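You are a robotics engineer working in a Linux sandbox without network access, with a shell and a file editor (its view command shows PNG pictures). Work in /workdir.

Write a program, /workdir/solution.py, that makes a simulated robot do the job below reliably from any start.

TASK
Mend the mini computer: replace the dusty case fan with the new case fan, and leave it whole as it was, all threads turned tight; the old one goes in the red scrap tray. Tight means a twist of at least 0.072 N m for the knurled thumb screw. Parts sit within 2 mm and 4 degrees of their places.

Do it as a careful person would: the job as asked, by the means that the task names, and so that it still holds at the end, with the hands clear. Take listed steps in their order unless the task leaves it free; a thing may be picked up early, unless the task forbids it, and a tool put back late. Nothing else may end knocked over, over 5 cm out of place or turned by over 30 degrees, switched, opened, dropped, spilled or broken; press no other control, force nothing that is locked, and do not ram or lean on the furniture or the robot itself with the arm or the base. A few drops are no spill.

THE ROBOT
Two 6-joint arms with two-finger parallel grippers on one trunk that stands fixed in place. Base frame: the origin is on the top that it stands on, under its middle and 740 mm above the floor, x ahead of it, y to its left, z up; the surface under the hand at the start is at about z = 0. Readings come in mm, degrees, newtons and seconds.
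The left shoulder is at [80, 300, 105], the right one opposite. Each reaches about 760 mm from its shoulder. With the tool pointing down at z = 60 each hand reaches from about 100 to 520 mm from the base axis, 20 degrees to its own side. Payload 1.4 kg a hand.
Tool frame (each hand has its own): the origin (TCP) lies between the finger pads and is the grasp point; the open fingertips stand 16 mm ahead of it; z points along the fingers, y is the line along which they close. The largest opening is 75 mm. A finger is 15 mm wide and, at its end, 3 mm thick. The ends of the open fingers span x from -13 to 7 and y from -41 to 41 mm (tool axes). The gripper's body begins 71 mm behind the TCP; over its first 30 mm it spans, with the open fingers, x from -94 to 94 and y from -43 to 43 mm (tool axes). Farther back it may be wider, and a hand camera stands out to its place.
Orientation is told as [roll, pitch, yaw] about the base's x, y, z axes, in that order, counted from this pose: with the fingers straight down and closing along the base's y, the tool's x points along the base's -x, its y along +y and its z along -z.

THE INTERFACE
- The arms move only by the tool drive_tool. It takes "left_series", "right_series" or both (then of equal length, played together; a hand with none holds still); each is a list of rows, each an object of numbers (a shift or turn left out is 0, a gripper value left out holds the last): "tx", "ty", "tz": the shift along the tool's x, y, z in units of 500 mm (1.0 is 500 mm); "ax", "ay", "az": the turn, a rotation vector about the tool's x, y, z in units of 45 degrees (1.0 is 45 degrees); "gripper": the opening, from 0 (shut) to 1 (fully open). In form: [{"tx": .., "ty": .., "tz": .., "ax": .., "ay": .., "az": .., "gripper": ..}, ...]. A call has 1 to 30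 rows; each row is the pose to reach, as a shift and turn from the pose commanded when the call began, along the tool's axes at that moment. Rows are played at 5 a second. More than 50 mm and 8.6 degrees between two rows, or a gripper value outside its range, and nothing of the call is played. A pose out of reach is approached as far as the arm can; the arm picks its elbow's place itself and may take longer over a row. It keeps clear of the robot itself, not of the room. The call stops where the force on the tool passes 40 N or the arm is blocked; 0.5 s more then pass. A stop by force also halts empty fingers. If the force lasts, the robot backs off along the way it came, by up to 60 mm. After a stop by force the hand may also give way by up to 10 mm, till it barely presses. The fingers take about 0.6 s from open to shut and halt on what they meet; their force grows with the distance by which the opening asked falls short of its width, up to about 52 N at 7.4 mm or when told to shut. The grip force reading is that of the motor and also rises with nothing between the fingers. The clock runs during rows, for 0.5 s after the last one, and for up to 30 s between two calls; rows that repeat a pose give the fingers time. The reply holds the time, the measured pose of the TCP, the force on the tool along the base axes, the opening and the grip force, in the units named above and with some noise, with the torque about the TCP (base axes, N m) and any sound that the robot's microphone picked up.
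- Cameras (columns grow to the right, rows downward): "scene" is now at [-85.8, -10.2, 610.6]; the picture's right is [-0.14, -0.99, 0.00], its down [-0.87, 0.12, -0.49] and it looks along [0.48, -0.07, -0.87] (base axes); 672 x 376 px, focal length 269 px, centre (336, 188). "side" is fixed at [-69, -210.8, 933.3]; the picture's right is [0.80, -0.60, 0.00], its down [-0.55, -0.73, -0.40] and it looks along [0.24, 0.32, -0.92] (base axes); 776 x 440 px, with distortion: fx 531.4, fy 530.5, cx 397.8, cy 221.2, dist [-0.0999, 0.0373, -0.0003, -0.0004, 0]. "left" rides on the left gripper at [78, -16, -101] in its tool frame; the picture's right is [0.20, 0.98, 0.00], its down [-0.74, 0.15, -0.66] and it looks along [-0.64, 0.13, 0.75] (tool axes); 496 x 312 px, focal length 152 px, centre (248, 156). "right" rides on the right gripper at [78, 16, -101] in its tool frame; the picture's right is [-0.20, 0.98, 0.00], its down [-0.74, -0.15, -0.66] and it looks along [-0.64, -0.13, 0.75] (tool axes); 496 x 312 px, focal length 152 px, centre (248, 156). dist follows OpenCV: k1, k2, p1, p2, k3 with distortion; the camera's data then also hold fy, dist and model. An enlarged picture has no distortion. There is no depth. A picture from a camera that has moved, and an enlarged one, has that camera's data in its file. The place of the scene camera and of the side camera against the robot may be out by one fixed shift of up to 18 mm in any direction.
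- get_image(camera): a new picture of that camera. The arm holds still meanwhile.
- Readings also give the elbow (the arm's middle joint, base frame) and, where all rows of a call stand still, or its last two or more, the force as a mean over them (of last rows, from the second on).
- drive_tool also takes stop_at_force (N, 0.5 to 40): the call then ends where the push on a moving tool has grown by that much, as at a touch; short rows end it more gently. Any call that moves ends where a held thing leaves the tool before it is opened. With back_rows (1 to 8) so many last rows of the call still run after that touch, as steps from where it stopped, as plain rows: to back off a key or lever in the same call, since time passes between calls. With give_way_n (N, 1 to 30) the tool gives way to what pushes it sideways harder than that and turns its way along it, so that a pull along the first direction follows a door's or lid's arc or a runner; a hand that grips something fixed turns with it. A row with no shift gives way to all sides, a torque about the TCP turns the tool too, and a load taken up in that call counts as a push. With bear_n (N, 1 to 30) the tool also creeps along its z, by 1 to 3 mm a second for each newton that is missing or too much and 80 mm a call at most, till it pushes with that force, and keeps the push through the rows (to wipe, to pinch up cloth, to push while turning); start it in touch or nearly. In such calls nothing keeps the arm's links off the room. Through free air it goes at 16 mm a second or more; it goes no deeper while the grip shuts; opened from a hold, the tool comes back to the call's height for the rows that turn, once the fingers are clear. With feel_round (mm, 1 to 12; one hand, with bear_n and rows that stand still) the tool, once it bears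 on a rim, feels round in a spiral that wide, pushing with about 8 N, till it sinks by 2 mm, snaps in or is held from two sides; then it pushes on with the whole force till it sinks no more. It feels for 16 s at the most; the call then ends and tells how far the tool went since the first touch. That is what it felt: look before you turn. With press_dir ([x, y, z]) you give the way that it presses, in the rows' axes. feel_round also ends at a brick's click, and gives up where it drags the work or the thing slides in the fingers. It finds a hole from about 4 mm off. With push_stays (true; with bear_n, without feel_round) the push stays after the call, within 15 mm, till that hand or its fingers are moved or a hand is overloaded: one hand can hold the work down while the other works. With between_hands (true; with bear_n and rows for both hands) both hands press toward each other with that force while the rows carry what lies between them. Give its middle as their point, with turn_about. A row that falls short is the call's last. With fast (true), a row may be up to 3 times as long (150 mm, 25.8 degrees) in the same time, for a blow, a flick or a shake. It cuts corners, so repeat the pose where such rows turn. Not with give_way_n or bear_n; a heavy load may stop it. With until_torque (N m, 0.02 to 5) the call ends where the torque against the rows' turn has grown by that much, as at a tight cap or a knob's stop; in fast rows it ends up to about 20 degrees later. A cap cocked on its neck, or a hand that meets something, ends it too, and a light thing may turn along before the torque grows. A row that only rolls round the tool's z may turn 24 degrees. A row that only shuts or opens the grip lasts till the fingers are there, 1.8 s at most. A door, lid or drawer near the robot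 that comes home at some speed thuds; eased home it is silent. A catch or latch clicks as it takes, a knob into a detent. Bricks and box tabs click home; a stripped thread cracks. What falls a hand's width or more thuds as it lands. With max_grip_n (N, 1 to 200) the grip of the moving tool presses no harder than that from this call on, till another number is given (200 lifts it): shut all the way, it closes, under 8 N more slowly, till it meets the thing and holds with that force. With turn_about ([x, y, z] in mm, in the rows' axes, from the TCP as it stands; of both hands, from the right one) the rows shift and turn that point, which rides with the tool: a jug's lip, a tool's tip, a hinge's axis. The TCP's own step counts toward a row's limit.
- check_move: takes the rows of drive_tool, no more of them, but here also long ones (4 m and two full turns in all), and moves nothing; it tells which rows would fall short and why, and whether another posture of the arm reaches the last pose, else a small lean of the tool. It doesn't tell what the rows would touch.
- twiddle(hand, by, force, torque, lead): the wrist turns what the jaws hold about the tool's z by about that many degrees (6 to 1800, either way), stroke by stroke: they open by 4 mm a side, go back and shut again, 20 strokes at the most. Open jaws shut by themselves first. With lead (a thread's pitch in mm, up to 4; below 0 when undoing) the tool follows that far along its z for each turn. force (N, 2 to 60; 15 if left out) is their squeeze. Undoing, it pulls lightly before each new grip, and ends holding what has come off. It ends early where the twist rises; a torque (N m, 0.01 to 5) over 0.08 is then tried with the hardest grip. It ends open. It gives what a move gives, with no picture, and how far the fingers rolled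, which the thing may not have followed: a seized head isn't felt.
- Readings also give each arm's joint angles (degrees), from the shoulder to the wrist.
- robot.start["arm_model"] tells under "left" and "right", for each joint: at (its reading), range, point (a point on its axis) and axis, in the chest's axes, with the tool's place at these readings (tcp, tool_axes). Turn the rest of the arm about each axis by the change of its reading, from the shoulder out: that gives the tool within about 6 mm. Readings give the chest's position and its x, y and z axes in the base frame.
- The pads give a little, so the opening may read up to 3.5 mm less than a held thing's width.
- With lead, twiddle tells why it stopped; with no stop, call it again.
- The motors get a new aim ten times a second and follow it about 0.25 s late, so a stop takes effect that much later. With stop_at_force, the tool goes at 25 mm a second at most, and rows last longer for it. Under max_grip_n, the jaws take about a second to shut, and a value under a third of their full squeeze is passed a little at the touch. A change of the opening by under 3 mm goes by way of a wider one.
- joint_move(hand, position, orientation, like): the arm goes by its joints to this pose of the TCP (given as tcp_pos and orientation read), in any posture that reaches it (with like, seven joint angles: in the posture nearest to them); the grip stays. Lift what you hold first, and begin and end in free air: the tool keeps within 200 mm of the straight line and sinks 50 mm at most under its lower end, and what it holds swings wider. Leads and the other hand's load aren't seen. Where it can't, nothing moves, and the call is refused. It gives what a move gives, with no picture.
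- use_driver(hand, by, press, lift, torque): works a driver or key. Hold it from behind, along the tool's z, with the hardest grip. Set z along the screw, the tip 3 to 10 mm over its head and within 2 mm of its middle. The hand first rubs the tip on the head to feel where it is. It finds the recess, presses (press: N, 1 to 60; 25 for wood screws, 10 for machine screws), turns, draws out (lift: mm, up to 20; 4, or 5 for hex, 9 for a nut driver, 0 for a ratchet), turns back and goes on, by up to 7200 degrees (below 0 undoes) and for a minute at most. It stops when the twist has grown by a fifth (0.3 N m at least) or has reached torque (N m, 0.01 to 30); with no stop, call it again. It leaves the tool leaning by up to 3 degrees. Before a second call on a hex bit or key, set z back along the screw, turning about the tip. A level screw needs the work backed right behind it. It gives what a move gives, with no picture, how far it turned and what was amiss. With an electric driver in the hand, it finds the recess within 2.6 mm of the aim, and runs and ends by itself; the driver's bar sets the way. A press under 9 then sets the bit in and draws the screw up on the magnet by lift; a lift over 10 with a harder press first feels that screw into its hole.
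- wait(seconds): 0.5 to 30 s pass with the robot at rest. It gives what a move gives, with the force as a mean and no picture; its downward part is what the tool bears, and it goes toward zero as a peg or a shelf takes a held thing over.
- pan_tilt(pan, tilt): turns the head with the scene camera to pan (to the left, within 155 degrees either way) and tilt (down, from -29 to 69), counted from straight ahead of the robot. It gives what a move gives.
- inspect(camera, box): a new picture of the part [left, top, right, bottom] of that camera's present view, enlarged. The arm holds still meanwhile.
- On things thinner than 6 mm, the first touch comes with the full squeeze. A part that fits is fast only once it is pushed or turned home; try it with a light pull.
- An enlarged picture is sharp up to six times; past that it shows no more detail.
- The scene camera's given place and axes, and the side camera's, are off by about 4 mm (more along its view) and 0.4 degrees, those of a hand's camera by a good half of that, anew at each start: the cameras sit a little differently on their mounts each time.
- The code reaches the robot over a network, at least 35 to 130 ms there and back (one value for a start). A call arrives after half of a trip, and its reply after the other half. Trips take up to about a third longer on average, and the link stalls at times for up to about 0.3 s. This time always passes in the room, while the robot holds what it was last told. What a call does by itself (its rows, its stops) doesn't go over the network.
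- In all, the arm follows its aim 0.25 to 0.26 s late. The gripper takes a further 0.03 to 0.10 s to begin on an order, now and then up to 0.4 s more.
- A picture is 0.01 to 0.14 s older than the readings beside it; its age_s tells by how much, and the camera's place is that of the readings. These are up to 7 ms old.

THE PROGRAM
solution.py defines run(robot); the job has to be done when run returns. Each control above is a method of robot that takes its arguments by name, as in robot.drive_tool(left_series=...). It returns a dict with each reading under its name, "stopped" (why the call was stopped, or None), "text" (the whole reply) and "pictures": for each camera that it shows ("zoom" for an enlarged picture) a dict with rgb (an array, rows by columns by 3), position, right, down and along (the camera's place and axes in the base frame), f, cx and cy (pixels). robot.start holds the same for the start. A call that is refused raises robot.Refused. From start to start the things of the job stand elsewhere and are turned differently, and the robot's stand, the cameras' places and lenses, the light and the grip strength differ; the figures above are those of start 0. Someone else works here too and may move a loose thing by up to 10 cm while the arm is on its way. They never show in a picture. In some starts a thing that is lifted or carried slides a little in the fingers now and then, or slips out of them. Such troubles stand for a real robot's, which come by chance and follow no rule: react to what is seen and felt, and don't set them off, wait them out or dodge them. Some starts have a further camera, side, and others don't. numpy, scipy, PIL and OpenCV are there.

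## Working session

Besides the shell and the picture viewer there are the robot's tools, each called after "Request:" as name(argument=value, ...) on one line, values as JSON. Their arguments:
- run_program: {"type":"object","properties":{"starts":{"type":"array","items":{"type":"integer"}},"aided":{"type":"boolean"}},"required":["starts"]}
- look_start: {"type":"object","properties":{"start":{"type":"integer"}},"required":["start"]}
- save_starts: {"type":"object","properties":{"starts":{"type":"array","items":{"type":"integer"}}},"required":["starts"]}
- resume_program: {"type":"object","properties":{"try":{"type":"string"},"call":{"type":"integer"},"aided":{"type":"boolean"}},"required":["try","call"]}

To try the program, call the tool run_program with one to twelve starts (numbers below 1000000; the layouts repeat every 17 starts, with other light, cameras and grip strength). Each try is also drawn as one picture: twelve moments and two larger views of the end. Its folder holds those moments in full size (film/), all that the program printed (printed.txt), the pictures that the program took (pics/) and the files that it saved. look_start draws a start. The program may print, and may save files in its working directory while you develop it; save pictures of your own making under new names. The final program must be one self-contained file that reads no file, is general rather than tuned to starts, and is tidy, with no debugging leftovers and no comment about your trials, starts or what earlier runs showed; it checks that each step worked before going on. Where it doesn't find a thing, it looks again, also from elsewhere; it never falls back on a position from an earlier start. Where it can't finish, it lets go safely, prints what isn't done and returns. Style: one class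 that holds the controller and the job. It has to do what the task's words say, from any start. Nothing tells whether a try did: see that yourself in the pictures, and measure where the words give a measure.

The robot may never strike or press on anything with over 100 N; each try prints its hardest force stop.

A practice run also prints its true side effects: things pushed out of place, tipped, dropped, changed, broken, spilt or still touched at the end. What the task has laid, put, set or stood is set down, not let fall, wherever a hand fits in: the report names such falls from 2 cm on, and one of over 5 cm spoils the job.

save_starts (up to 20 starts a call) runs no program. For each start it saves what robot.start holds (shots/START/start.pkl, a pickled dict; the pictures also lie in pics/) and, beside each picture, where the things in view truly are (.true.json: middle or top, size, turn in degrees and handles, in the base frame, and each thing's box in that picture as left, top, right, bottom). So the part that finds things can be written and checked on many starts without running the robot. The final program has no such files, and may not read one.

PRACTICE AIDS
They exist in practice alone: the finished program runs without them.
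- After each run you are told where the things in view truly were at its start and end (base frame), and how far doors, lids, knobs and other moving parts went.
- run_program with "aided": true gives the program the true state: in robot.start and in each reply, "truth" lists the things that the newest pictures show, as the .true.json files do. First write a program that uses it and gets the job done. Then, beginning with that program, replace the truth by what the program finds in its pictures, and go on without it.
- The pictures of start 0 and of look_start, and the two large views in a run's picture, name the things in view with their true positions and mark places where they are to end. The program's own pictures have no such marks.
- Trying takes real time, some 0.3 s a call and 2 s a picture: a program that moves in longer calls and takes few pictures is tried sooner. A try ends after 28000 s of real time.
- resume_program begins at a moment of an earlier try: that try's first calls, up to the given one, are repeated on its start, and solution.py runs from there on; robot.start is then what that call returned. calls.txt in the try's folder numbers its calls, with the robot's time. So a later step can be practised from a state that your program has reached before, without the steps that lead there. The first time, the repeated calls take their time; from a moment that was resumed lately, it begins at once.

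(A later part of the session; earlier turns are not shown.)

```bash
cd /workdir && sed -n 1,330p src/e_job.py
```

```text
# ---------------------------------------------------------------- the job

FAIR, LIKELY, SURE = 0.6, 0.7, 0.8    # shares of a model's edges found in the picture
CELL = 4.0                     # size of a square of the table's map
TABLE = np.dstack([*np.mgrid[-120:600:CELL, -680:680:CELL], np.zeros((180, 340))])
LEVEL = [frame((0, 0, z)) for z in (0, 26, 52)]    # the ways in which a thing may lie
ASLANT = [frame((0, 0, 35), axes=rotation(turn)) for turn in ((28, 0, 0), (-28, 0, 0), (0, 28, 0), (0, -28, 0))]
SLOTS = {"left": slice(0, 6), "right": slice(6, 12), "scene": slice(12, 18), "case": slice(18, 21)}


def lookup(heights, points):
    i, j = np.rint((points[:, :2] - TABLE[0, 0, :2]) / CELL).astype(int).T
    return heights[np.clip(i, 0, TABLE.shape[0] - 1), np.clip(j, 0, TABLE.shape[1] - 1)]


def under(item, margin, pose=None):
    """The squares of the map that a thing covers."""
    local = apply(inv(levelled(item.pose if pose is None else pose, 0)), TABLE)
    return (abs(local) < item.size / 2 + margin)[..., :2].all(axis=2)


class FanSwap:
    """Steers the arms by sight and does the job. A step that fails raises RuntimeError."""

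    def __init__(self, robot):
        self.robot = robot
        self.now = dict(robot.start)
        self.arms = {side: make_arm(robot.start, side) for side in ("left", "right")}
        self.lenses = {name: make_view(robot.start["pictures"][name]) for name in ("left", "right", "scene")}
        self.case, self.lid, self.screw, self.tray = make_case(), make_lid(), make_screw(), make_tray()
        self.bridge, self.duct, self.old_fan, self.new_fan = make_bridge(), make_duct(), make_old_fan(), make_new_fan()
        self.top = self.lid        # what shows where the computer is: its lid or its open case
        self.heights = self.tops = TABLE[..., 2]    # maps of the table, with the case hollow and with it full
        self.tried = []            # the holds tried in this step
        # A Kalman filter over the arms' joint errors, the scene camera's error and the case's x, y and yaw.
        self.state = np.zeros(21)
        self.doubt = np.diag(np.square([1.8, 1.5, 1.5, 2, 2.5, 2.5] * 2 + [10, 10, 10, 0.4, 0.4, 0.4, 999, 999, 999.0]))

    # ------------------------------------------------------------ moving

    def tool(self, arm):
        """Where the hand truly is, as far as known."""
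        return chain(arm, arm.links + self.state[SLOTS[arm.side]])[0]

    def opening(self, arm):
        return self.now[arm.side + "_opening"]

    def push(self, arm):
        return self.now[arm.side + "_force"][2]

    def aims_for(self, arm, poses):
        """The commands for these true poses, each joint led by its friction and play; the last joints and lead."""
        errors, slack = self.state[SLOTS[arm.side]], FRICTION + PLAY
        joints, lead, aims = arm.links, arm.lead, []
        for pose in poses:
            wanted = solve(arm, pose, joints + errors, arm.limits[BEND, 1] - 3 + errors[BEND]) - errors
            joints, lead = wanted, np.clip(lead + 4 * (wanted - joints), -slack, slack)
            aims.append(chain(arm, joints + lead)[0])
        return aims, joints, lead

    def play(self, arm, rows, **options):
        self.now.update(self.robot.drive_tool(**{arm.side + "_series": rows}, **options))
        motors = solve(arm, read_pose(self.now, arm.side), read_joints(self.now, arm.side))
        arm.links = np.clip(arm.links, motors - PLAY, motors + PLAY)

    def drive(self, arm, poses, settle=4, **options):
        """Take the hand through the poses; tells why it was stopped, if it was."""
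        aims, arm.due, arm.lead = self.aims_for(arm, poses)
        aims = filled([arm.aim] + aims, 48, 8.4) + aims[-1:] * settle
        for first in range(0, len(aims), 30):
            self.play(arm, rows_for(arm.aim, aims[first:first + 30]), **options)
            arm.aim = aims[first:first + 30][-1]
            if self.now["stopped"] or "out of reach" in self.now["text"]:
                arm.aim, arm.lead = read_pose(self.now, arm.side), np.zeros(6)
                return self.now["stopped"] or "out of reach"
        return None

    def fly(self, arm, poses, heed=0.4):
        """Move through free air; part of what the hand misses is taken into account from now on."""
        stopped = self.drive(arm, poses)
        miss = gap(chain(arm, arm.due)[0], chain(arm, arm.links)[0])
        if not stopped:
            arm.aim = moved(arm.aim, miss if norm(miss) > 6 else miss * heed)
        if stopped or norm(miss) > 20:
            raise RuntimeError(f"the {arm.side} arm did not arrive: {stopped or 'it fell short'}")

    def glide(self, arm, goal):
        self.fly(arm, straight(self.tool(arm), goal, 12))

    def feel(self, arm, goal):
        """Move up or down in short, slow stages; tells whether something held the hand back."""
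        poses = straight(self.tool(arm), goal, 2)
        for first in range(0, len(poses), 3):
            stage, lag = poses[first:first + 3], 3.2 if first else 5
            stopped = self.drive(arm, stage, 1, stop_at_force=22)
            if stopped or abs(self.push(arm)) > 9 or self.tool(arm)[2, 3] > max(stage[-1][2, 3], goal[2, 3]) + lag:
                return True
        return False

    def nudge(self, arm, shift):
        """Shift the command a little, with each joint's lead left as it is: the steadiest way to creep on."""
        rows, arm.aim = rows_for(arm.aim, [frame(shift) @ arm.aim] * 2), frame(shift) @ arm.aim
        self.play(arm, rows)

    def way(self, arm, start, goal, item=None, in_hand=None):
        """The hand's way to the goal or to above it. A carried item keeps low, just clear of what is under it."""
        poses, points = across_table(arm, start, goal, 185 if item else 230), np.vstack(finger_hulls(60))
        lowest, end = max(start[2, 3], goal[2, 3], HOVER), [at_height(goal, max(goal[2, 3], HOVER))]
        if item:
            points = np.vstack([points, apply(in_hand, footprint(item))])
            lowest, end = 40 + inv(in_hand)[2, 3], []
        levels = np.array([(lookup(self.tops, apply(pose, points)) + 12 - apply(pose, points)[:, 2]).max()
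                           for pose in poses])
        rows_apart = abs(np.arange(len(poses))[:, None] - np.arange(len(poses)))
        levels = (levels - 12 * np.maximum(rows_apart - 2, 0)).max(axis=1)
        return [at_height(pose, max(level, lowest)) for pose, level in zip(poses, levels)] + end

    def travel(self, arm, goal):
        way = self.way(arm, self.tool(arm), goal, arm.held, arm.in_hand)
        self.fly(arm, filled([self.tool(arm), way[0]] + way, 24, 7.5))

    def can_move(self, arm, poses):
        poses = self.way(arm, self.tool(arm), poses[0])[::8] + poses
        aims, joints, _ = self.aims_for(arm, poses[:29] + poses[-1:])
        if norm(gap(chain(arm, joints + self.state[SLOTS[arm.side]])[0], poses[-1])) > 2:
            return False
        return "fall short" not in self.robot.check_move(**{arm.side + "_series": rows_for(arm.aim, aims)})["text"]

    def rest(self, arm):
        """Swing the arm out to its side, out of the scene camera's view of the table."""
        goal = around(arm, 330, 92 * arm.outward, ALOFT)
        if norm(gap(self.tool(arm), goal)) > 30:
            self.travel(arm, goal)

    def open_to(self, arm, opening):
        self.play(arm, [{"gripper": min(opening / 75, 1.0)}] * 2)

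    def pinch(self, arm, item, force):
        self.play(arm, [{"gripper": 0.0}] * 2, max_grip_n=force)
        return self.grips(arm, item)

    def grips(self, arm, item):
        return abs(self.opening(arm) - item.width) < 3.5

    # ------------------------------------------------------------ seeing

    def view(self, camera, points=None):
        """A new picture, enlarged about the points; `slopes` tell how the filter's errors move its `pivot`."""
        lens, arm, errors = self.lenses[camera], self.arms.get(camera), self.state[SLOTS[camera]]
        if arm:
            pivot, slopes = chain(arm, arm.links + errors)
            pose, hulls = pivot @ arm.mount, [apply(pivot, hull) for hull in finger_hulls(self.opening(arm), 1)]
        else:
            pose = pivot = moved(lens.pose, errors)
            slopes, hulls = np.eye(6), []
        size = np.array(lens.hidden.shape[::-1], float)
        low, high = np.zeros(2), size
        if points is not None:
            pixels = np.clip(project(SimpleNamespace(**{**vars(lens), "pose": pose}), points), 0, size)
            low, high = pixels.min(axis=0), pixels.max(axis=0)
        half = size / 2 * np.clip(((high - low) / size).max(), 1 / 6, 1)
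        middle = np.clip((low + high) / 2, half, size - half)
        reply = self.robot.inspect(camera=camera, box=np.r_[middle - half, middle + half].tolist())
        view = behind(make_view(reply["pictures"]["zoom"], pose), hulls)
        view.camera, view.pivot, view.slopes = camera, pivot[:3, 3], slopes
        return view

    def learn(self, view, fit):
        """Feed a sight of the computer to the filter, and correct the view and the fit by what it has learnt."""
        own, (x, y, yaw) = SLOTS[view.camera], self.state[SLOTS["case"]]
        miss = gap(fit.pose, frame((x, y, 0), yaw) @ self.top.seat)
        slopes = np.zeros((6, len(self.state)))
        slopes[:, own] = view.slopes
        slopes[:3] += np.radians(np.cross(slopes[3:].T, fit.pose[:3, 3] - view.pivot)).T
        slopes[[0, 1, 5], SLOTS["case"]] = -np.eye(3)
        noise = fit.doubt + np.diag(np.square([0.6, 0.6, 0.6, 0.3, 0.3, 0.2])) * (1 + min(norm(miss) / 12, 2) ** 2)
        self.loosen(view.camera, 0.03 if view.camera in self.arms else 0)
        for slid in (0.05, 3, 100):
            doubt = self.doubt + np.diag([0] * 18 + [slid ** 2] * 3)
            spread = slopes @ doubt @ slopes.T + noise
            if miss @ np.linalg.solve(spread, miss) < 40:
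                gain = doubt @ slopes.T @ inv(spread)
                self.state, self.doubt = self.state + gain @ miss, doubt - gain @ spread @ gain.T
                step = view.slopes @ (gain @ miss)[own]
                view.pose, fit.pose = moved(view.pose, step, view.pivot), moved(fit.pose, step, view.pivot)
                return
        self.loosen(view.camera, 0.3)

    def loosen(self, slot, amount):
        """Tell the filter that these values may have changed by about so much."""
        self.doubt[SLOTS[slot], SLOTS[slot]] += amount ** 2 * np.eye(len(self.state[SLOTS[slot]]))

    def clear_sight(self, camera, item, pose, margin):
        """A view of a thing at this pose, with what stands in its way marked."""
        arm, view = self.arms.get(camera), self.view(camera, hull_of(item, pose, margin))
        if arm and arm.held and arm.held is not item:
            view = behind(view, [hull_of(arm.held, self.tool(arm) @ arm.in_hand)])
        for box in (self.case, self.tray):
            if box.pose is not None and item is not box and item is not self.lid:
                view = behind(view, walls_between(box, view.pose[:3, 3], pose[:3, 3]))
        return view

    def sight(self, camera, item, leeways):
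        """Fit a thing near where it was last seen, with growing leeway; gives the view, or None if it isn't there."""
        guess = levelled(item.pose, item.pose[2, 3]) if item is self.top or item is self.tray else item.pose
        sights = []
        for leeway in leeways:
            view = self.clear_sight(camera, item, guess, 6 + 6 * leeway)
            sights.append((find(view, item, guess, *leeway * np.array([6, 2, 2.5, 1.2])), view))
            if sights[-1][0].share > SURE:
                break
        fit, view = max(sights, key=lambda sight: sight[0].share)
        if fit.share < FAIR:
            return None
        if item is self.top:
            self.learn(view, fit)
            self.case.pose = fit.pose @ inv(item.seat)
        item.pose = fit.pose
        return view

    def look(self, camera, item, leeways=(1, 3)):
        view = self.sight(camera, item, leeways)
        if not view:
            raise RuntimeError(f"the {item.name} is not where it was")
        return view

    def outlooks(self):
        """Wide views of the table: the scene camera's first, then the hands' from several places."""
        yield self.view("scene")
        for arm in self.arms.values():
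            for direction in (30, -20, -60):
                self.travel(arm, aloft(arm, direction))
                yield self.view(arm.side)
            self.rest(arm)

    def candidates(self, outlook, item):
        """Fits of a thing in one patch of the table after another, outward from where it was; each with its view."""
        rivals = [other for other in (self.case, self.old_fan, self.new_fan)
                  if other is not item and other.size[0] == item.size[0]]
        middle = (250, 0) if item.pose is None else item.pose[:2, 3]
        fallen = item.pose is not None and bool(item.grips)
        for shift in sorted(np.mgrid[-200:201:200, -400:401:200].reshape(2, -1).T, key=norm):
            patch = frame((*(middle + shift), 0))
            if in_sight(outlook, project(outlook, apply(patch, corners_of(-60, 60, -60, 60, 0, 0)))).any():
                view = self.view(outlook.camera, hull_of(item, patch, 130))
                lies = LEVEL + ASLANT if fallen and not shift.any() else LEVEL
                rough = max((find(view, item, patch @ lie, 110, 180, 6, 6) for lie in lies), key=lambda fit: fit.share)
                view = self.clear_sight(outlook.camera, item, rough.pose, 25)
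                fit, *others = [find(view, each, rough.pose, 20, 10, 12, 10) for each in [item] + rivals]
                possible = -25 < fit.pose[2, 3] < 85 and tilt_of(fit.pose) < (60 if fallen else 12)
                if possible and all(fit.share > other.share for other in others):
                    yield fit, view

    def search(self, item):
        for outlook in self.outlooks():
            best = LIKELY
            for fit, view in self.candidates(outlook, item):
                if fit.share > best:
                    best, item.pose = fit.share, self.oriented(view, fit.pose) if item is self.lid else fit.pose
                if best > SURE:
                    break
            if best > LIKELY:
                return self.clear_view()
        raise RuntimeError(f"the {item.name} cannot be found")

    def locate(self, item):
        """Find a thing with the scene camera, wherever it has got to."""
        if item.pose is None or not self.sight("scene", item, (1.5, 4)):
            self.search(item)
            if item is self.top:
                self.state[SLOTS["case"]] = *item.pose[:2, 3], yaw_of(item.pose)
                self.loosen("case", 100)
                self.look("scene", item)

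    def oriented(self, view, lid_pose):
        """The lid's outline is square: the thumb screw tells which corner is which."""
        turned = [lid_pose @ frame(yaw=yaw) for yaw in (0, 90, 180, 270)]
        head = apply(inv(self.lid.seat) @ raised(self.screw.seat, 14), footprint(self.screw, 0))
        pixels = project(view, [apply(pose, head) for pose in turned]).astype(np.float32)
        return turned[cv2.remap(view.smooth, pixels, None, cv2.INTER_LINEAR).std(axis=(1, 2)).argmax()]

    def clear_view(self):
        for arm in self.arms.values():
            self.rest(arm)

    def covered(self):
        return norm(gap(self.case.pose, self.lid.pose)[:2]) < 140

    def survey(self):
        self.clear_view()
        self.locate(self.lid)
        if not self.covered():
            self.locate(self.case)

    def map_table(self, item=None):
        """How high things may stand on the table, the item left out: what shows against the bare mat is free."""
        view = self.view("scene")
        colours = np.log(view.smooth)
        pixels = project(view, TABLE[45:120:5, 60:-60:5])
        samples = np.array([colours[int(v), int(u)] for u, v in pixels[in_sight(view, pixels)]])
        colours -= samples[(norm(samples[:, None] - samples, axis=2) < 0.05).sum(axis=1).argmax()]
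        shade = colours.mean(axis=2)
        bare = (norm(colours - shade[..., None], axis=2) < 0.045) & (abs(shade) < 0.25)
        if item:
            computer = behind(view, [hull_of(self.case, self.case.pose)]).hidden
            bare |= behind(view, [hull_of(item, item.pose, 6)]).hidden > computer
        view.hidden = cv2.morphologyEx(np.uint8(~bare), cv2.MORPH_CLOSE, np.ones((3, 3)))
        covered = [~in_sight(view, project(view, TABLE + (0, 0, z))) for z in range(0, 140, 10)]
        heights = 10.0 * np.logical_and.accumulate(covered).sum(axis=0)
        beyond = TABLE[..., 0] - self.case.pose[0, 3] - 80
        backdrop = cv2.blur(np.float32((heights > 100) & (beyond > 0)), (15, 15)) > 0.6
        backdrop = (cv2.dilate(np.uint8(backdrop), np.ones((13, 13))) > 0) & (beyond > 0)
        heights[backdrop] = 1.6 * beyond[backdrop]    # the leaflet behind the computer leans back
        for box, floor in ((self.tray, FLOOR), (self.case, 15)):
            rim = box.size[2]
            heights[under(box, 7) | under(box, 0.8 * rim) & (heights > rim)] = rim
            heights[under(box, -9)] = floor
        heights[under(self.duct, -8, self.case.pose @ self.duct.seat)] = 27    # the heat sink
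        self.heights = heights
        self.tops = np.where(under(self.case, 0), self.case.size[2], heights)

    # ------------------------------------------------------------ getting ready

    def wake(self, arm):
        """Lift the hand clear, and find from its own fingers how its camera truly sits."""
        self.glide(arm, at_height(self.tool(arm), ALOFT))
        self.open_to(arm, 75)
        edges, spread, brightest = finger_edges(self.opening(arm)), (3, 3, 3, 0.01, 0.01, 0.01), 0
        for direction, roll in ((-20, 0), (-45, -40), (-45, -70), (0, 40), (40, 0), (70, 40)):
            self.travel(arm, aloft(arm, direction, roll))
```

```bash
cd /workdir && sed -n 330,600p src/e_job.py
```

```text
            self.travel(arm, aloft(arm, direction, roll))
            view = self.view(arm.side, apply(self.tool(arm), corners_of(-35, 12, -58, 58, -25, 20)))
            view.smooth = brightest = np.maximum(brightest, view.smooth)
            view.pose, view.hidden = arm.mount, 0 * view.hidden
            fit = max((refine(view, frame(), edges, spread, (14, 10, 7, 5, 3, 2, 2), frame((x, y, 0)))
                       for x in (-3, 0, 3) for y in (-3, 0, 3)), key=lambda fit: fit.hits)
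            if fit.share > SURE:
                break
        if fit.share < FAIR:
            raise RuntimeError(f"the {arm.side} camera does not show its fingers")
        arm.mount = inv(fit.pose) @ arm.mount
        self.rest(arm)

    def calibrate(self, arm):
        """Look at the computer from several sides, so that the filter learns the arm's errors."""
        reach, direction = bearing(arm, self.case.pose[:3, 3])
        reach, sights = min(reach - 20, 350), 0
        for back, z, roll in ((20, 130, 0), (0, 115, -75), (0, 115, 75), (80, 150, 0), (0, 115, 35), (0, 115, -35)):
            self.travel(arm, around(arm, reach - back, direction + roll / 15, z, roll))
            sights += bool(self.sight(arm.side, self.top, (2 if sights else 5, 7)))
            if sights == 4:
                break
        self.rest(arm)
        if sights < 3:
            raise RuntimeError(f"the {arm.side} camera does not show the computer")

    # ------------------------------------------------------------ choosing grasps and places

    def crowding(self, item, hand):
        """How badly the open fingers, and far less the gripper above them, would meet other things."""
        depths = []
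        for hull in finger_hulls(item.width + 12):
            points = apply(hand, np.linspace(hull[:4], hull[4:], 12).reshape(-1, 3))
            depths.append(np.clip(lookup(self.heights, points) - np.maximum(points[:, 2], 5), 0, 20).max())
        return 0.15 * depths[0] + 0.7 * max(depths[1:])

    def holds(self, item):
        """The ways in which a hand can take the item, with their cost; those already tried cost more."""
        for arm in self.arms.values():
            for grip in item.grips:
                hand = item.pose @ grip
                cost = strain(arm, hand) + self.crowding(item, hand) + tilt_of(grip) / 5
                cost += 3 * sum(arm is one and grip is other for one, other in self.tried)
                if cost < 35 and self.can_move(arm, [raised(hand, -6)]):
                    yield cost, arm, grip

    def plan(self, item, holds, goals):
        """The arm, grip and goal with which the item is moved most easily and can be reached again, or None."""
        options = [(cost + strain(arm, goal @ grip) + abs(gap(item.pose, goal)).sum() / 300, arm, grip, goal)
                   for cost, arm, grip in holds for goal in goals]
        least, best = 45, None
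        for cost, arm, grip, goal in sorted(options, key=lambda option: option[0]):
            if cost < least and cost + self.crowding(item, goal @ grip) < least:
                way = self.way(arm, item.pose @ grip, goal @ grip, item, inv(grip))
                cost += self.crowding(item, goal @ grip) + max(0, *(pose[2, 3] - HOVER for pose in way)) / 20
                end = [raised(goal @ grip, -12)]
                if cost < least and self.can_move(arm, way[::2] + end) and self.can_move(arm, end):
                    least, best = cost - 0.1, SimpleNamespace(arm=arm, grip=grip, goal=goal)
        return best

    def free_places(self, item):
        """Poses on the bare table with room all round."""
        places = []
        for yaw in (0, 90):
            room = (abs(rotation((0, 0, yaw)) @ item.size)[:2] + 36) / CELL
            taken = cv2.dilate(self.heights, np.ones(room.astype(int) | 1), borderValue=1)
            for point in TABLE[::4, ::4][taken[::4, ::4] == 0]:
                places += [frame(point, yaw), frame(point, yaw + 180)]
        return places

    # ------------------------------------------------------------ handling the parts

    def see_held(self, arm):
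        """Measure how the thing lies in the fingers now; gives how far it has swung between them."""
        item, before = arm.held, arm.in_hand
        item.pose = self.tool(arm) @ before
        if not self.grips(arm, item):
            raise RuntimeError(f"the {item.name} has slipped out of the fingers")
        self.look(arm.side, item, (1, 3, 8))
        arm.in_hand = inv(self.tool(arm)) @ item.pose
        return abs(gap(before, arm.in_hand)[4])

    def pick(self, arm, item, grip):
        """Line the hand up by sight, grip the thing and draw it gently off its pins."""
        self.tried.append((arm, grip))
        self.open_to(arm, item.width + 11)
        self.travel(arm, item.pose @ grip)
        self.look(arm.side, item, (2, 5))
        for _ in range(5):
            self.glide(arm, item.pose @ raised(grip, 14))
            self.look(arm.side, item)
            if norm(gap(self.tool(arm), item.pose @ raised(grip, 14)) * (1, 1, 1, 0.5, 0.5, 1)) < 2:
                break
        self.feel(arm, item.pose @ grip)
        if norm(gap(self.tool(arm), item.pose @ grip)) > 4.5 or not self.pinch(arm, item, 25):
            raise RuntimeError(f"the fingers did not get the {item.name}")
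        arm.held, arm.in_hand, taken_at = item, inv(self.tool(arm)) @ item.pose, self.tool(arm)
        self.loosen("case", 2)
        top, self.top = self.top, self.case
        if self.feel(arm, raised(taken_at, item.entry + 3.5)) or self.see_held(arm) > 3 and item is top:
            self.feel(arm, taken_at)
            self.let_go(arm)
            self.top = top
            raise RuntimeError(f"the {item.name} does not come up freely")

    def let_go(self, arm):
        """Ease off, open and rise."""
        item, arm.held = arm.held, None
        for _ in range(4):
            self.drive(arm, [raised(self.tool(arm), 0.3 + np.clip(self.push(arm) - 8, 0, 12) / 6)])
            if self.push(arm) < 7:
                break
        item.pose = self.tool(arm) @ arm.in_hand
        self.open_to(arm, item.width + 9)
        self.loosen("case", 2)
        self.glide(arm, at_height(self.tool(arm), min(self.tool(arm)[2, 3] + 50, HOVER)))

    def lower(self, arm, goal):
        """Lower the held thing, level, till it rests on what is below, and let it go."""
        self.feel(arm, raised(goal, -12) @ inv(arm.in_hand))
        if (self.tool(arm) @ arm.in_hand)[2, 3] > goal[2, 3] + 9:
            for heights in (self.heights, self.tops):
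                heights[under(arm.held, 30, goal)] += 30
            raise RuntimeError(f"something is in the way under the {arm.held.name}")
        self.let_go(arm)

    def set_down(self, arm, goal):
        item = arm.held
        self.glide(arm, raised(goal, 30) @ inv(arm.in_hand))
        self.see_held(arm)
        self.lower(arm, goal)
        self.look(arm.side, item)

    def seat_of(self, item):
        return nearest(alike(item, self.case.pose @ item.seat), item.pose)

    def misfit(self, item):
        """How far the item's corners are beside its seat, and how far above or below it."""
        corners = footprint(item, 0)
        offsets = apply(inv(self.seat_of(item)) @ item.pose, corners) - corners
        return norm(offsets[:, :2], axis=1).max(), abs(offsets[:, 2]).max()

    def seated(self, item, high=3.2):
        aside, above = self.misfit(item)
        return aside < 2.5 and above < high

    def over_seat(self, arm, height):
        return raised(self.seat_of(arm.held), height) @ inv(arm.in_hand)

    def see_both(self, arm):
        """Measure the held thing and the case, which the lid would hide."""
        self.see_held(arm)
        if arm.held is not self.lid:
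            self.look(arm.side, self.case)

    def push_home(self, arm, shift):
        """Lower the held thing the last way into its seat; tells whether it got there."""
        self.feel(arm, self.over_seat(arm, -3) @ shift)
        self.loosen("case", 1)
        self.see_both(arm)
        return self.seated(arm.held, 2 + arm.held.entry / 5)

    def insert(self, arm):
        """Line the held thing up just above its pins and lower it; where it catches, lift it and try a little aside."""
        item = arm.held
        self.see_both(arm)
        self.glide(arm, self.over_seat(arm, item.entry + 8))
        for aside in ((0, 0), (0.8, 0), (-0.8, 0), (0, 0.7), (0, -0.7), (1.4, 0), (-1.4, 0)):
            shift = frame((*aside, 0))
            for tolerance in np.arange(0.5, 1.2, 0.07):
                self.see_both(arm)
                goal = self.over_seat(arm, item.entry + 3) @ shift
                if norm(gap(self.tool(arm), goal) * (1, 1, 0.2, 0.3, 0.3, 1)) < tolerance:
                    break
                self.glide(arm, goal)
            if self.push_home(arm, shift):
                return self.let_go(arm)
            self.feel(arm, self.over_seat(arm, item.entry + 3))
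        raise RuntimeError(f"the {item.name} does not go into its seat")

    def hanging_screw(self, arm):
        """Where the thumb screw should be that rides in the held lid."""
        return self.tool(arm) @ arm.in_hand @ inv(self.lid.seat) @ raised(self.screw.seat, LOOSE)

    def offset(self, camera, item, pose, hulls=()):
        """How far beside this pose a camera sees a thing at the screw's corner; not a number if it doesn't see it."""
        view = behind(self.view(camera, hull_of(self.screw, raised(self.case.pose @ self.screw.seat, 8), 25)), hulls)
        fit = find(view, item, pose, 8, 0, 0.01, 0.01)
        return gap(pose, fit.pose)[:3] * (1 if fit.share > 0.45 else np.nan)

    def steer_screw(self, arm, aside):
        """Lower the lid bit by bit with the screw over its hole; tells whether the screw went in or was pushed up."""
        hanging = self.offset(arm.side, self.screw, self.hanging_screw(arm))
        if not norm(hanging) < 4:
            raise RuntimeError("the thumb screw does not hang upright in the lid")
        sight = gap(self.tool(arm) @ arm.mount, raised(self.hanging_screw(arm), 24))
        slant = norm(sight[:2] / sight[2])
        for _ in range(30):
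            reckoned = gap(self.case.pose @ self.screw.seat, self.hanging_screw(arm))[:3] - (0, 0, SAG)
            screw = raised(self.hanging_screw(arm), max(THREAD - reckoned[2], 0))
            x, y, z = reckoned + self.offset("scene", self.screw, raised(screw, -SAG)) - aside
            pushed = self.offset(arm.side, self.screw, screw) - hanging
            if not (norm(pushed) < 2.3 * slant and (z > self.screw.entry or np.hypot(x, y) < 2)):
                return False
            if z < THREAD:
                self.case.pose[:2, 3] += (reckoned + hanging + pushed)[:2]    # the hole is where the screw stands now
                return True
            astray = 0 < z - self.screw.entry < 2.5 and np.hypot(x, y) > 0.7
            self.nudge(arm, (-0.5 * x, -0.5 * y, -0.2 if astray else -1.2))
        return False

    def close_lid(self, arm):
        """Put the lid on. The screw in it has to meet its hole within a millimetre, or it would topple out."""
        for _ in range(6):
            self.glide(arm, self.over_seat(arm, 55))
            self.see_held(arm)
            aside = self.offset("scene", self.case, self.case.pose, hulls=[hull_of(self.lid, self.lid.pose)])
            if np.isnan(aside).any():
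                raise RuntimeError("the thumb screw's hole is not where it was")
            for height in (23, 17):
                self.glide(arm, self.over_seat(arm, height))
                self.see_held(arm)
                if tilt_of(self.lid.pose) > 1.5 + height / 7:
                    raise RuntimeError("the lid hangs aslant in the fingers")
            if self.steer_screw(arm, aside) and self.push_home(arm, frame()):
                return self.let_go(arm)
            self.feel(arm, self.over_seat(arm, 12))
        raise RuntimeError("the lid does not go on")

    def back_off(self):
        """Set down on a free place what a hand still holds, and take the hands up."""
        for arm in self.arms.values():
            item = arm.held
            if item:
                item.pose = self.tool(arm) @ arm.in_hand
                arm.held = item if self.pinch(arm, item, 25) else None
            if arm.held:
                self.travel(arm, self.tool(arm))
                plan = self.plan(item, [(0, arm, inv(arm.in_hand))], self.free_places(item))
                if not plan:
                    raise RuntimeError(f"there is no free place for the {item.name}")
                self.travel(arm, plan.goal @ plan.grip)
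                self.lower(arm, plan.goal)
            elif self.tool(arm)[2, 3] < HOVER - 4:
                self.open_to(arm, self.opening(arm) + 6)
                self.glide(arm, at_height(self.tool(arm), HOVER))

    # ------------------------------------------------------------ the steps

    def find_part(self, item):
        self.survey()
        self.sight("scene", self.tray, (1.5, 4))
        if item.pose is None:
            item.pose = self.case.pose @ item.seat
        if item is not self.lid:
            self.locate(item)
        self.map_table(item)

    def fetch(self, item, plan):
        """Pick the item up and carry it to above its goal; gives the arm and the goal."""
        if not plan:
            raise RuntimeError(f"no hand can take the {item.name} to its place")
        self.pick(plan.arm, item, plan.grip)
        self.travel(plan.arm, plan.goal @ inv(plan.arm.in_hand))
        return plan.arm, plan.goal

    def set_aside(self, item):
        self.find_part(item)
        self.set_down(*self.fetch(item, self.plan(item, self.holds(item), self.free_places(item))))

    def in_tray(self, item):
```

```bash
cd /workdir && sed -n 600,810p src/e_job.py
```

```text
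    def in_tray(self, item):
        return norm(apply(inv(self.tray.pose), item.pose[:3, 3])) < 35 and tilt_of(item.pose) < 8

    def scrap(self, item):
        self.clear_view()
        self.locate(self.tray)
        self.find_part(item)
        arm, goal = self.fetch(item, self.plan(item, self.holds(item), alike(item, levelled(self.tray.pose, FLOOR))))
        self.look(arm.side, self.tray, (2, 5))
        self.set_down(arm, nearest(alike(item, self.tray.pose @ frame((0, 0, FLOOR))), goal))
        if not self.in_tray(item):
            raise RuntimeError(f"the {item.name} is not in the tray")

    def nearer_places(self, item):
        """Free places from which the item has less far to go and to turn into its seat."""
        seat = self.seat_of(item)
        rest = abs(gap(item.pose, seat)).sum() - 40
        return [place for place in self.free_places(item) if abs(gap(place, seat)).sum() < rest]

    def fit_part(self, item, plan):
        arm = plan.arm
        if item is self.lid:    # once held, it will hide the case from the hand's camera
            self.travel(arm, plan.goal @ plan.grip)
            self.look(arm.side, self.case, (2, 5))
            self.fetch(item, plan)
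            self.close_lid(arm)
        else:
            self.fetch(item, plan)
            self.insert(arm)
            self.look(arm.side, self.case)
        self.look(arm.side, item)

    def build_in(self, item):
        """Put the item in its seat; from an awkward spot it goes to a free place first, to be taken upright there."""
        for _ in range(4):
            self.find_part(item)
            if not self.seated(item):
                holds = list(self.holds(item))
                plan = self.plan(item, holds, alike(item, self.case.pose @ item.seat))
                if plan and tilt_of(plan.grip) < 1 and not self.covered():
                    self.fit_part(item, plan)
                else:
                    plan = self.plan(item, holds, self.nearer_places(item))
                    self.set_down(*self.fetch(item, plan or self.plan(item, holds, self.free_places(item))))
            if self.seated(item):
                self.top = self.lid if item is self.lid else self.case
                return
        raise RuntimeError(f"the {item.name} does not sit in its place")

    def screw_rise(self):
        """How far the thumb screw stands above its tight place, by the scene camera."""
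        self.survey()
        view = self.look("scene", self.lid)
        seat = self.case.pose @ self.screw.seat
        fit = max((refine(view, seat, self.screw.looks[0], (0.01, 1, 9, 0.01, 0.01, 0.01), (6, 5, 5), raised(seat, z))
                   for z in range(0, 12, 2)), key=lambda fit: fit.hits)
        if fit.share < FAIR:
            raise RuntimeError("the thumb screw is not in its hole")
        return fit.pose[2, 3] - seat[2, 3]

    def over_screw(self, arm, rise, roll):
        """The hand's pose on the screw's head, rolled from the middle of the wrist's range."""
        hand = raised(self.case.pose @ self.screw.seat @ self.screw.grips[0], rise)
        return moved(hand, np.r_[0, 0, 0, self.case.pose[:3, 2] * (bearing(arm, hand[:3, 3])[1] + roll - yaw_of(hand))])

    def grip_screw(self, arm, rise, roll, force):
        here = self.tool(arm)
        if norm(gap(here, self.over_screw(arm, rise, 0))[:3]) > 10:
            self.open_to(arm, 30)
            self.travel(arm, self.over_screw(arm, rise, roll))
            self.look(arm.side, self.lid)
            self.glide(arm, self.over_screw(arm, rise + 15, roll))
            if self.feel(arm, self.over_screw(arm, rise, roll)):
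                raise RuntimeError("the fingers do not get round the thumb screw")
        else:
            start = wrapped(yaw_of(here) - bearing(arm, here[:3, 3])[1])
            rolls = np.linspace(start, roll, int(abs(roll - start) / 7.5) + 2)
            self.fly(arm, [self.over_screw(arm, rise, each) for each in rolls[1:]])
        self.loosen("case", 2)
        self.look(arm.side, self.lid)
        for tolerance in (1, 1, 1.2, 1.4, 1.6):
            if norm(gap(self.tool(arm), self.over_screw(arm, rise, roll))[:3] * (1, 1, 0.5)) > tolerance:
                self.fly(arm, [self.over_screw(arm, rise, roll)], heed=(0.4, 0.4, 0, 0.4, 0.4, 0.4))
        if not self.pinch(arm, self.screw, force):
            raise RuntimeError("the fingers did not get the thumb screw")

    def turn_screw(self, arm, first, last, **options):
        """Take the screw from one rise to another by half turns; each also undoes the drag of those before it.

        The hand keeps low, for a screw at the top of its thread is easily lifted out of its hole.
        """
        sense, home = np.sign(last - first), self.over_screw(arm, 0, 0)
        for rise in np.arange(first, last, sense * PITCH / 2).clip(0, THREAD):
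            self.grip_screw(arm, rise, -90 * sense, 30)
            sunk = frame((0, 0, min(gap(self.over_screw(arm, rise, 0), self.tool(arm))[2], 0)))
            shift = np.r_[np.clip(0.4 * gap(self.over_screw(arm, 0, 0), home)[:2], -3, 3), 0 if sense > 0 else -1.2]
            stroke = [frame(part * shift) @ sunk @ self.over_screw(arm, rise, (180 * part - 90) * sense)
                      for part in np.linspace(0, 1, 27)[1:]]
            stopped = self.drive(arm, stroke, 0, **options)
            self.open_to(arm, 27)
            if stopped:
                break

    def twist(self, arm, start):
        """Roll the hand on from this angle step by step; gives the mean twist that it meets toward the end."""
        twists = []
        for roll in start - 6 * np.arange(1, 9):
            self.drive(arm, [self.over_screw(arm, 0, roll)], 0)
            twists.append(self.now[arm.side + "_wrist_torque"][2])
        return np.mean(twists[3:])

    def screw_arm(self):
        return min(self.arms.values(), key=lambda arm: abs(bearing(arm, self.over_screw(arm, 0, 0)[:3, 3])[0] - 280))

    def undo_screw(self):
        """Turn the screw out by its whole thread, and on till it has been seen twice at the top of it."""
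        self.survey()
        rises = [0]
        for _ in range(4):
            self.turn_screw(self.screw_arm(), np.clip(rises[-1], 0, THREAD - 1), THREAD)
            rises.append(self.screw_rise())
            if min(rises[-2:]) > THREAD - 0.8:
                return
        raise RuntimeError("the thumb screw does not come up")

    def take_off_lid(self):
        if self.tried and self.top is self.lid:    # the screw may still hold it
            self.undo_screw()
        self.set_aside(self.lid)

    def tighten_screw(self):
        """Run the screw down, turn on till the fingers slip, and weigh that twist against the empty hand's."""
        rise = max(self.screw_rise(), 0)
        arm = self.screw_arm()
        self.turn_screw(arm, rise, -1.5, until_torque=0.12)
        for force in (30, 40, 50):
            self.grip_screw(arm, 0, 48, force)
            twist = self.twist(arm, 48)
            self.open_to(arm, 27)
            twist -= self.twist(arm, 0)
            if twist > TIGHT:
                break
        else:
            raise RuntimeError("the thumb screw is not tight yet")
        if self.screw_rise() > 1.6:
            self.undo_screw()
            raise RuntimeError("the thumb screw jammed before it was down")
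        print(f"The thumb screw bears {twist:.2f} N m.")

    def finish(self):
        self.survey()
        self.locate(self.tray)
        self.locate(self.old_fan)
        if not self.in_tray(self.old_fan):
            self.scrap(self.old_fan)
            self.clear_view()

    def persist(self, step, *items):
        """Try a step till it has worked, each time with empty hands; tells whether it did."""
        self.tried = []
        for _ in range(8):
            try:
                self.back_off()
                step(*items)
                return True
            except (RuntimeError, self.robot.Refused) as trouble:
                print(f"Trouble: {trouble}.")
        return False

    def give_up(self):
        """Where no free place was to be had, put what is held on whatever lies under it."""
        for arm in self.arms.values():
            if arm.held:
                self.feel(arm, at_height(self.tool(arm), 10))
                self.let_go(arm)

    def get_ready(self):
        for arm in self.arms.values():
            self.wake(arm)
        self.survey()
        self.locate(self.tray)
        self.locate(self.new_fan)
        for arm in self.arms.values():
            self.calibrate(arm)

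    def steps(self):
        parts = self.new_fan, self.duct, self.bridge, self.lid
        return [("find the things", self.get_ready),
                ("undo the thumb screw", self.undo_screw),
                ("take off the lid", self.take_off_lid),
                *((f"take out the {item.name}", self.set_aside, item) for item in (self.bridge, self.duct)),
                ("put the dusty fan in the scrap tray", self.scrap, self.old_fan),
                *((f"fit the {item.name}", self.build_in, item) for item in parts),
                ("tighten the thumb screw", self.tighten_screw),
                ("look the work over", self.finish)]

    def run(self):
        steps = self.steps()
        while steps and self.persist(*steps[0][1:]):
            steps.pop(0)
        if steps and not self.persist(self.clear_view):
            self.give_up()
        print("Not done: " + "; ".join(step[0] for step in steps) + "." if steps else "Done.")


def run(robot):
    FanSwap(robot).run()
```

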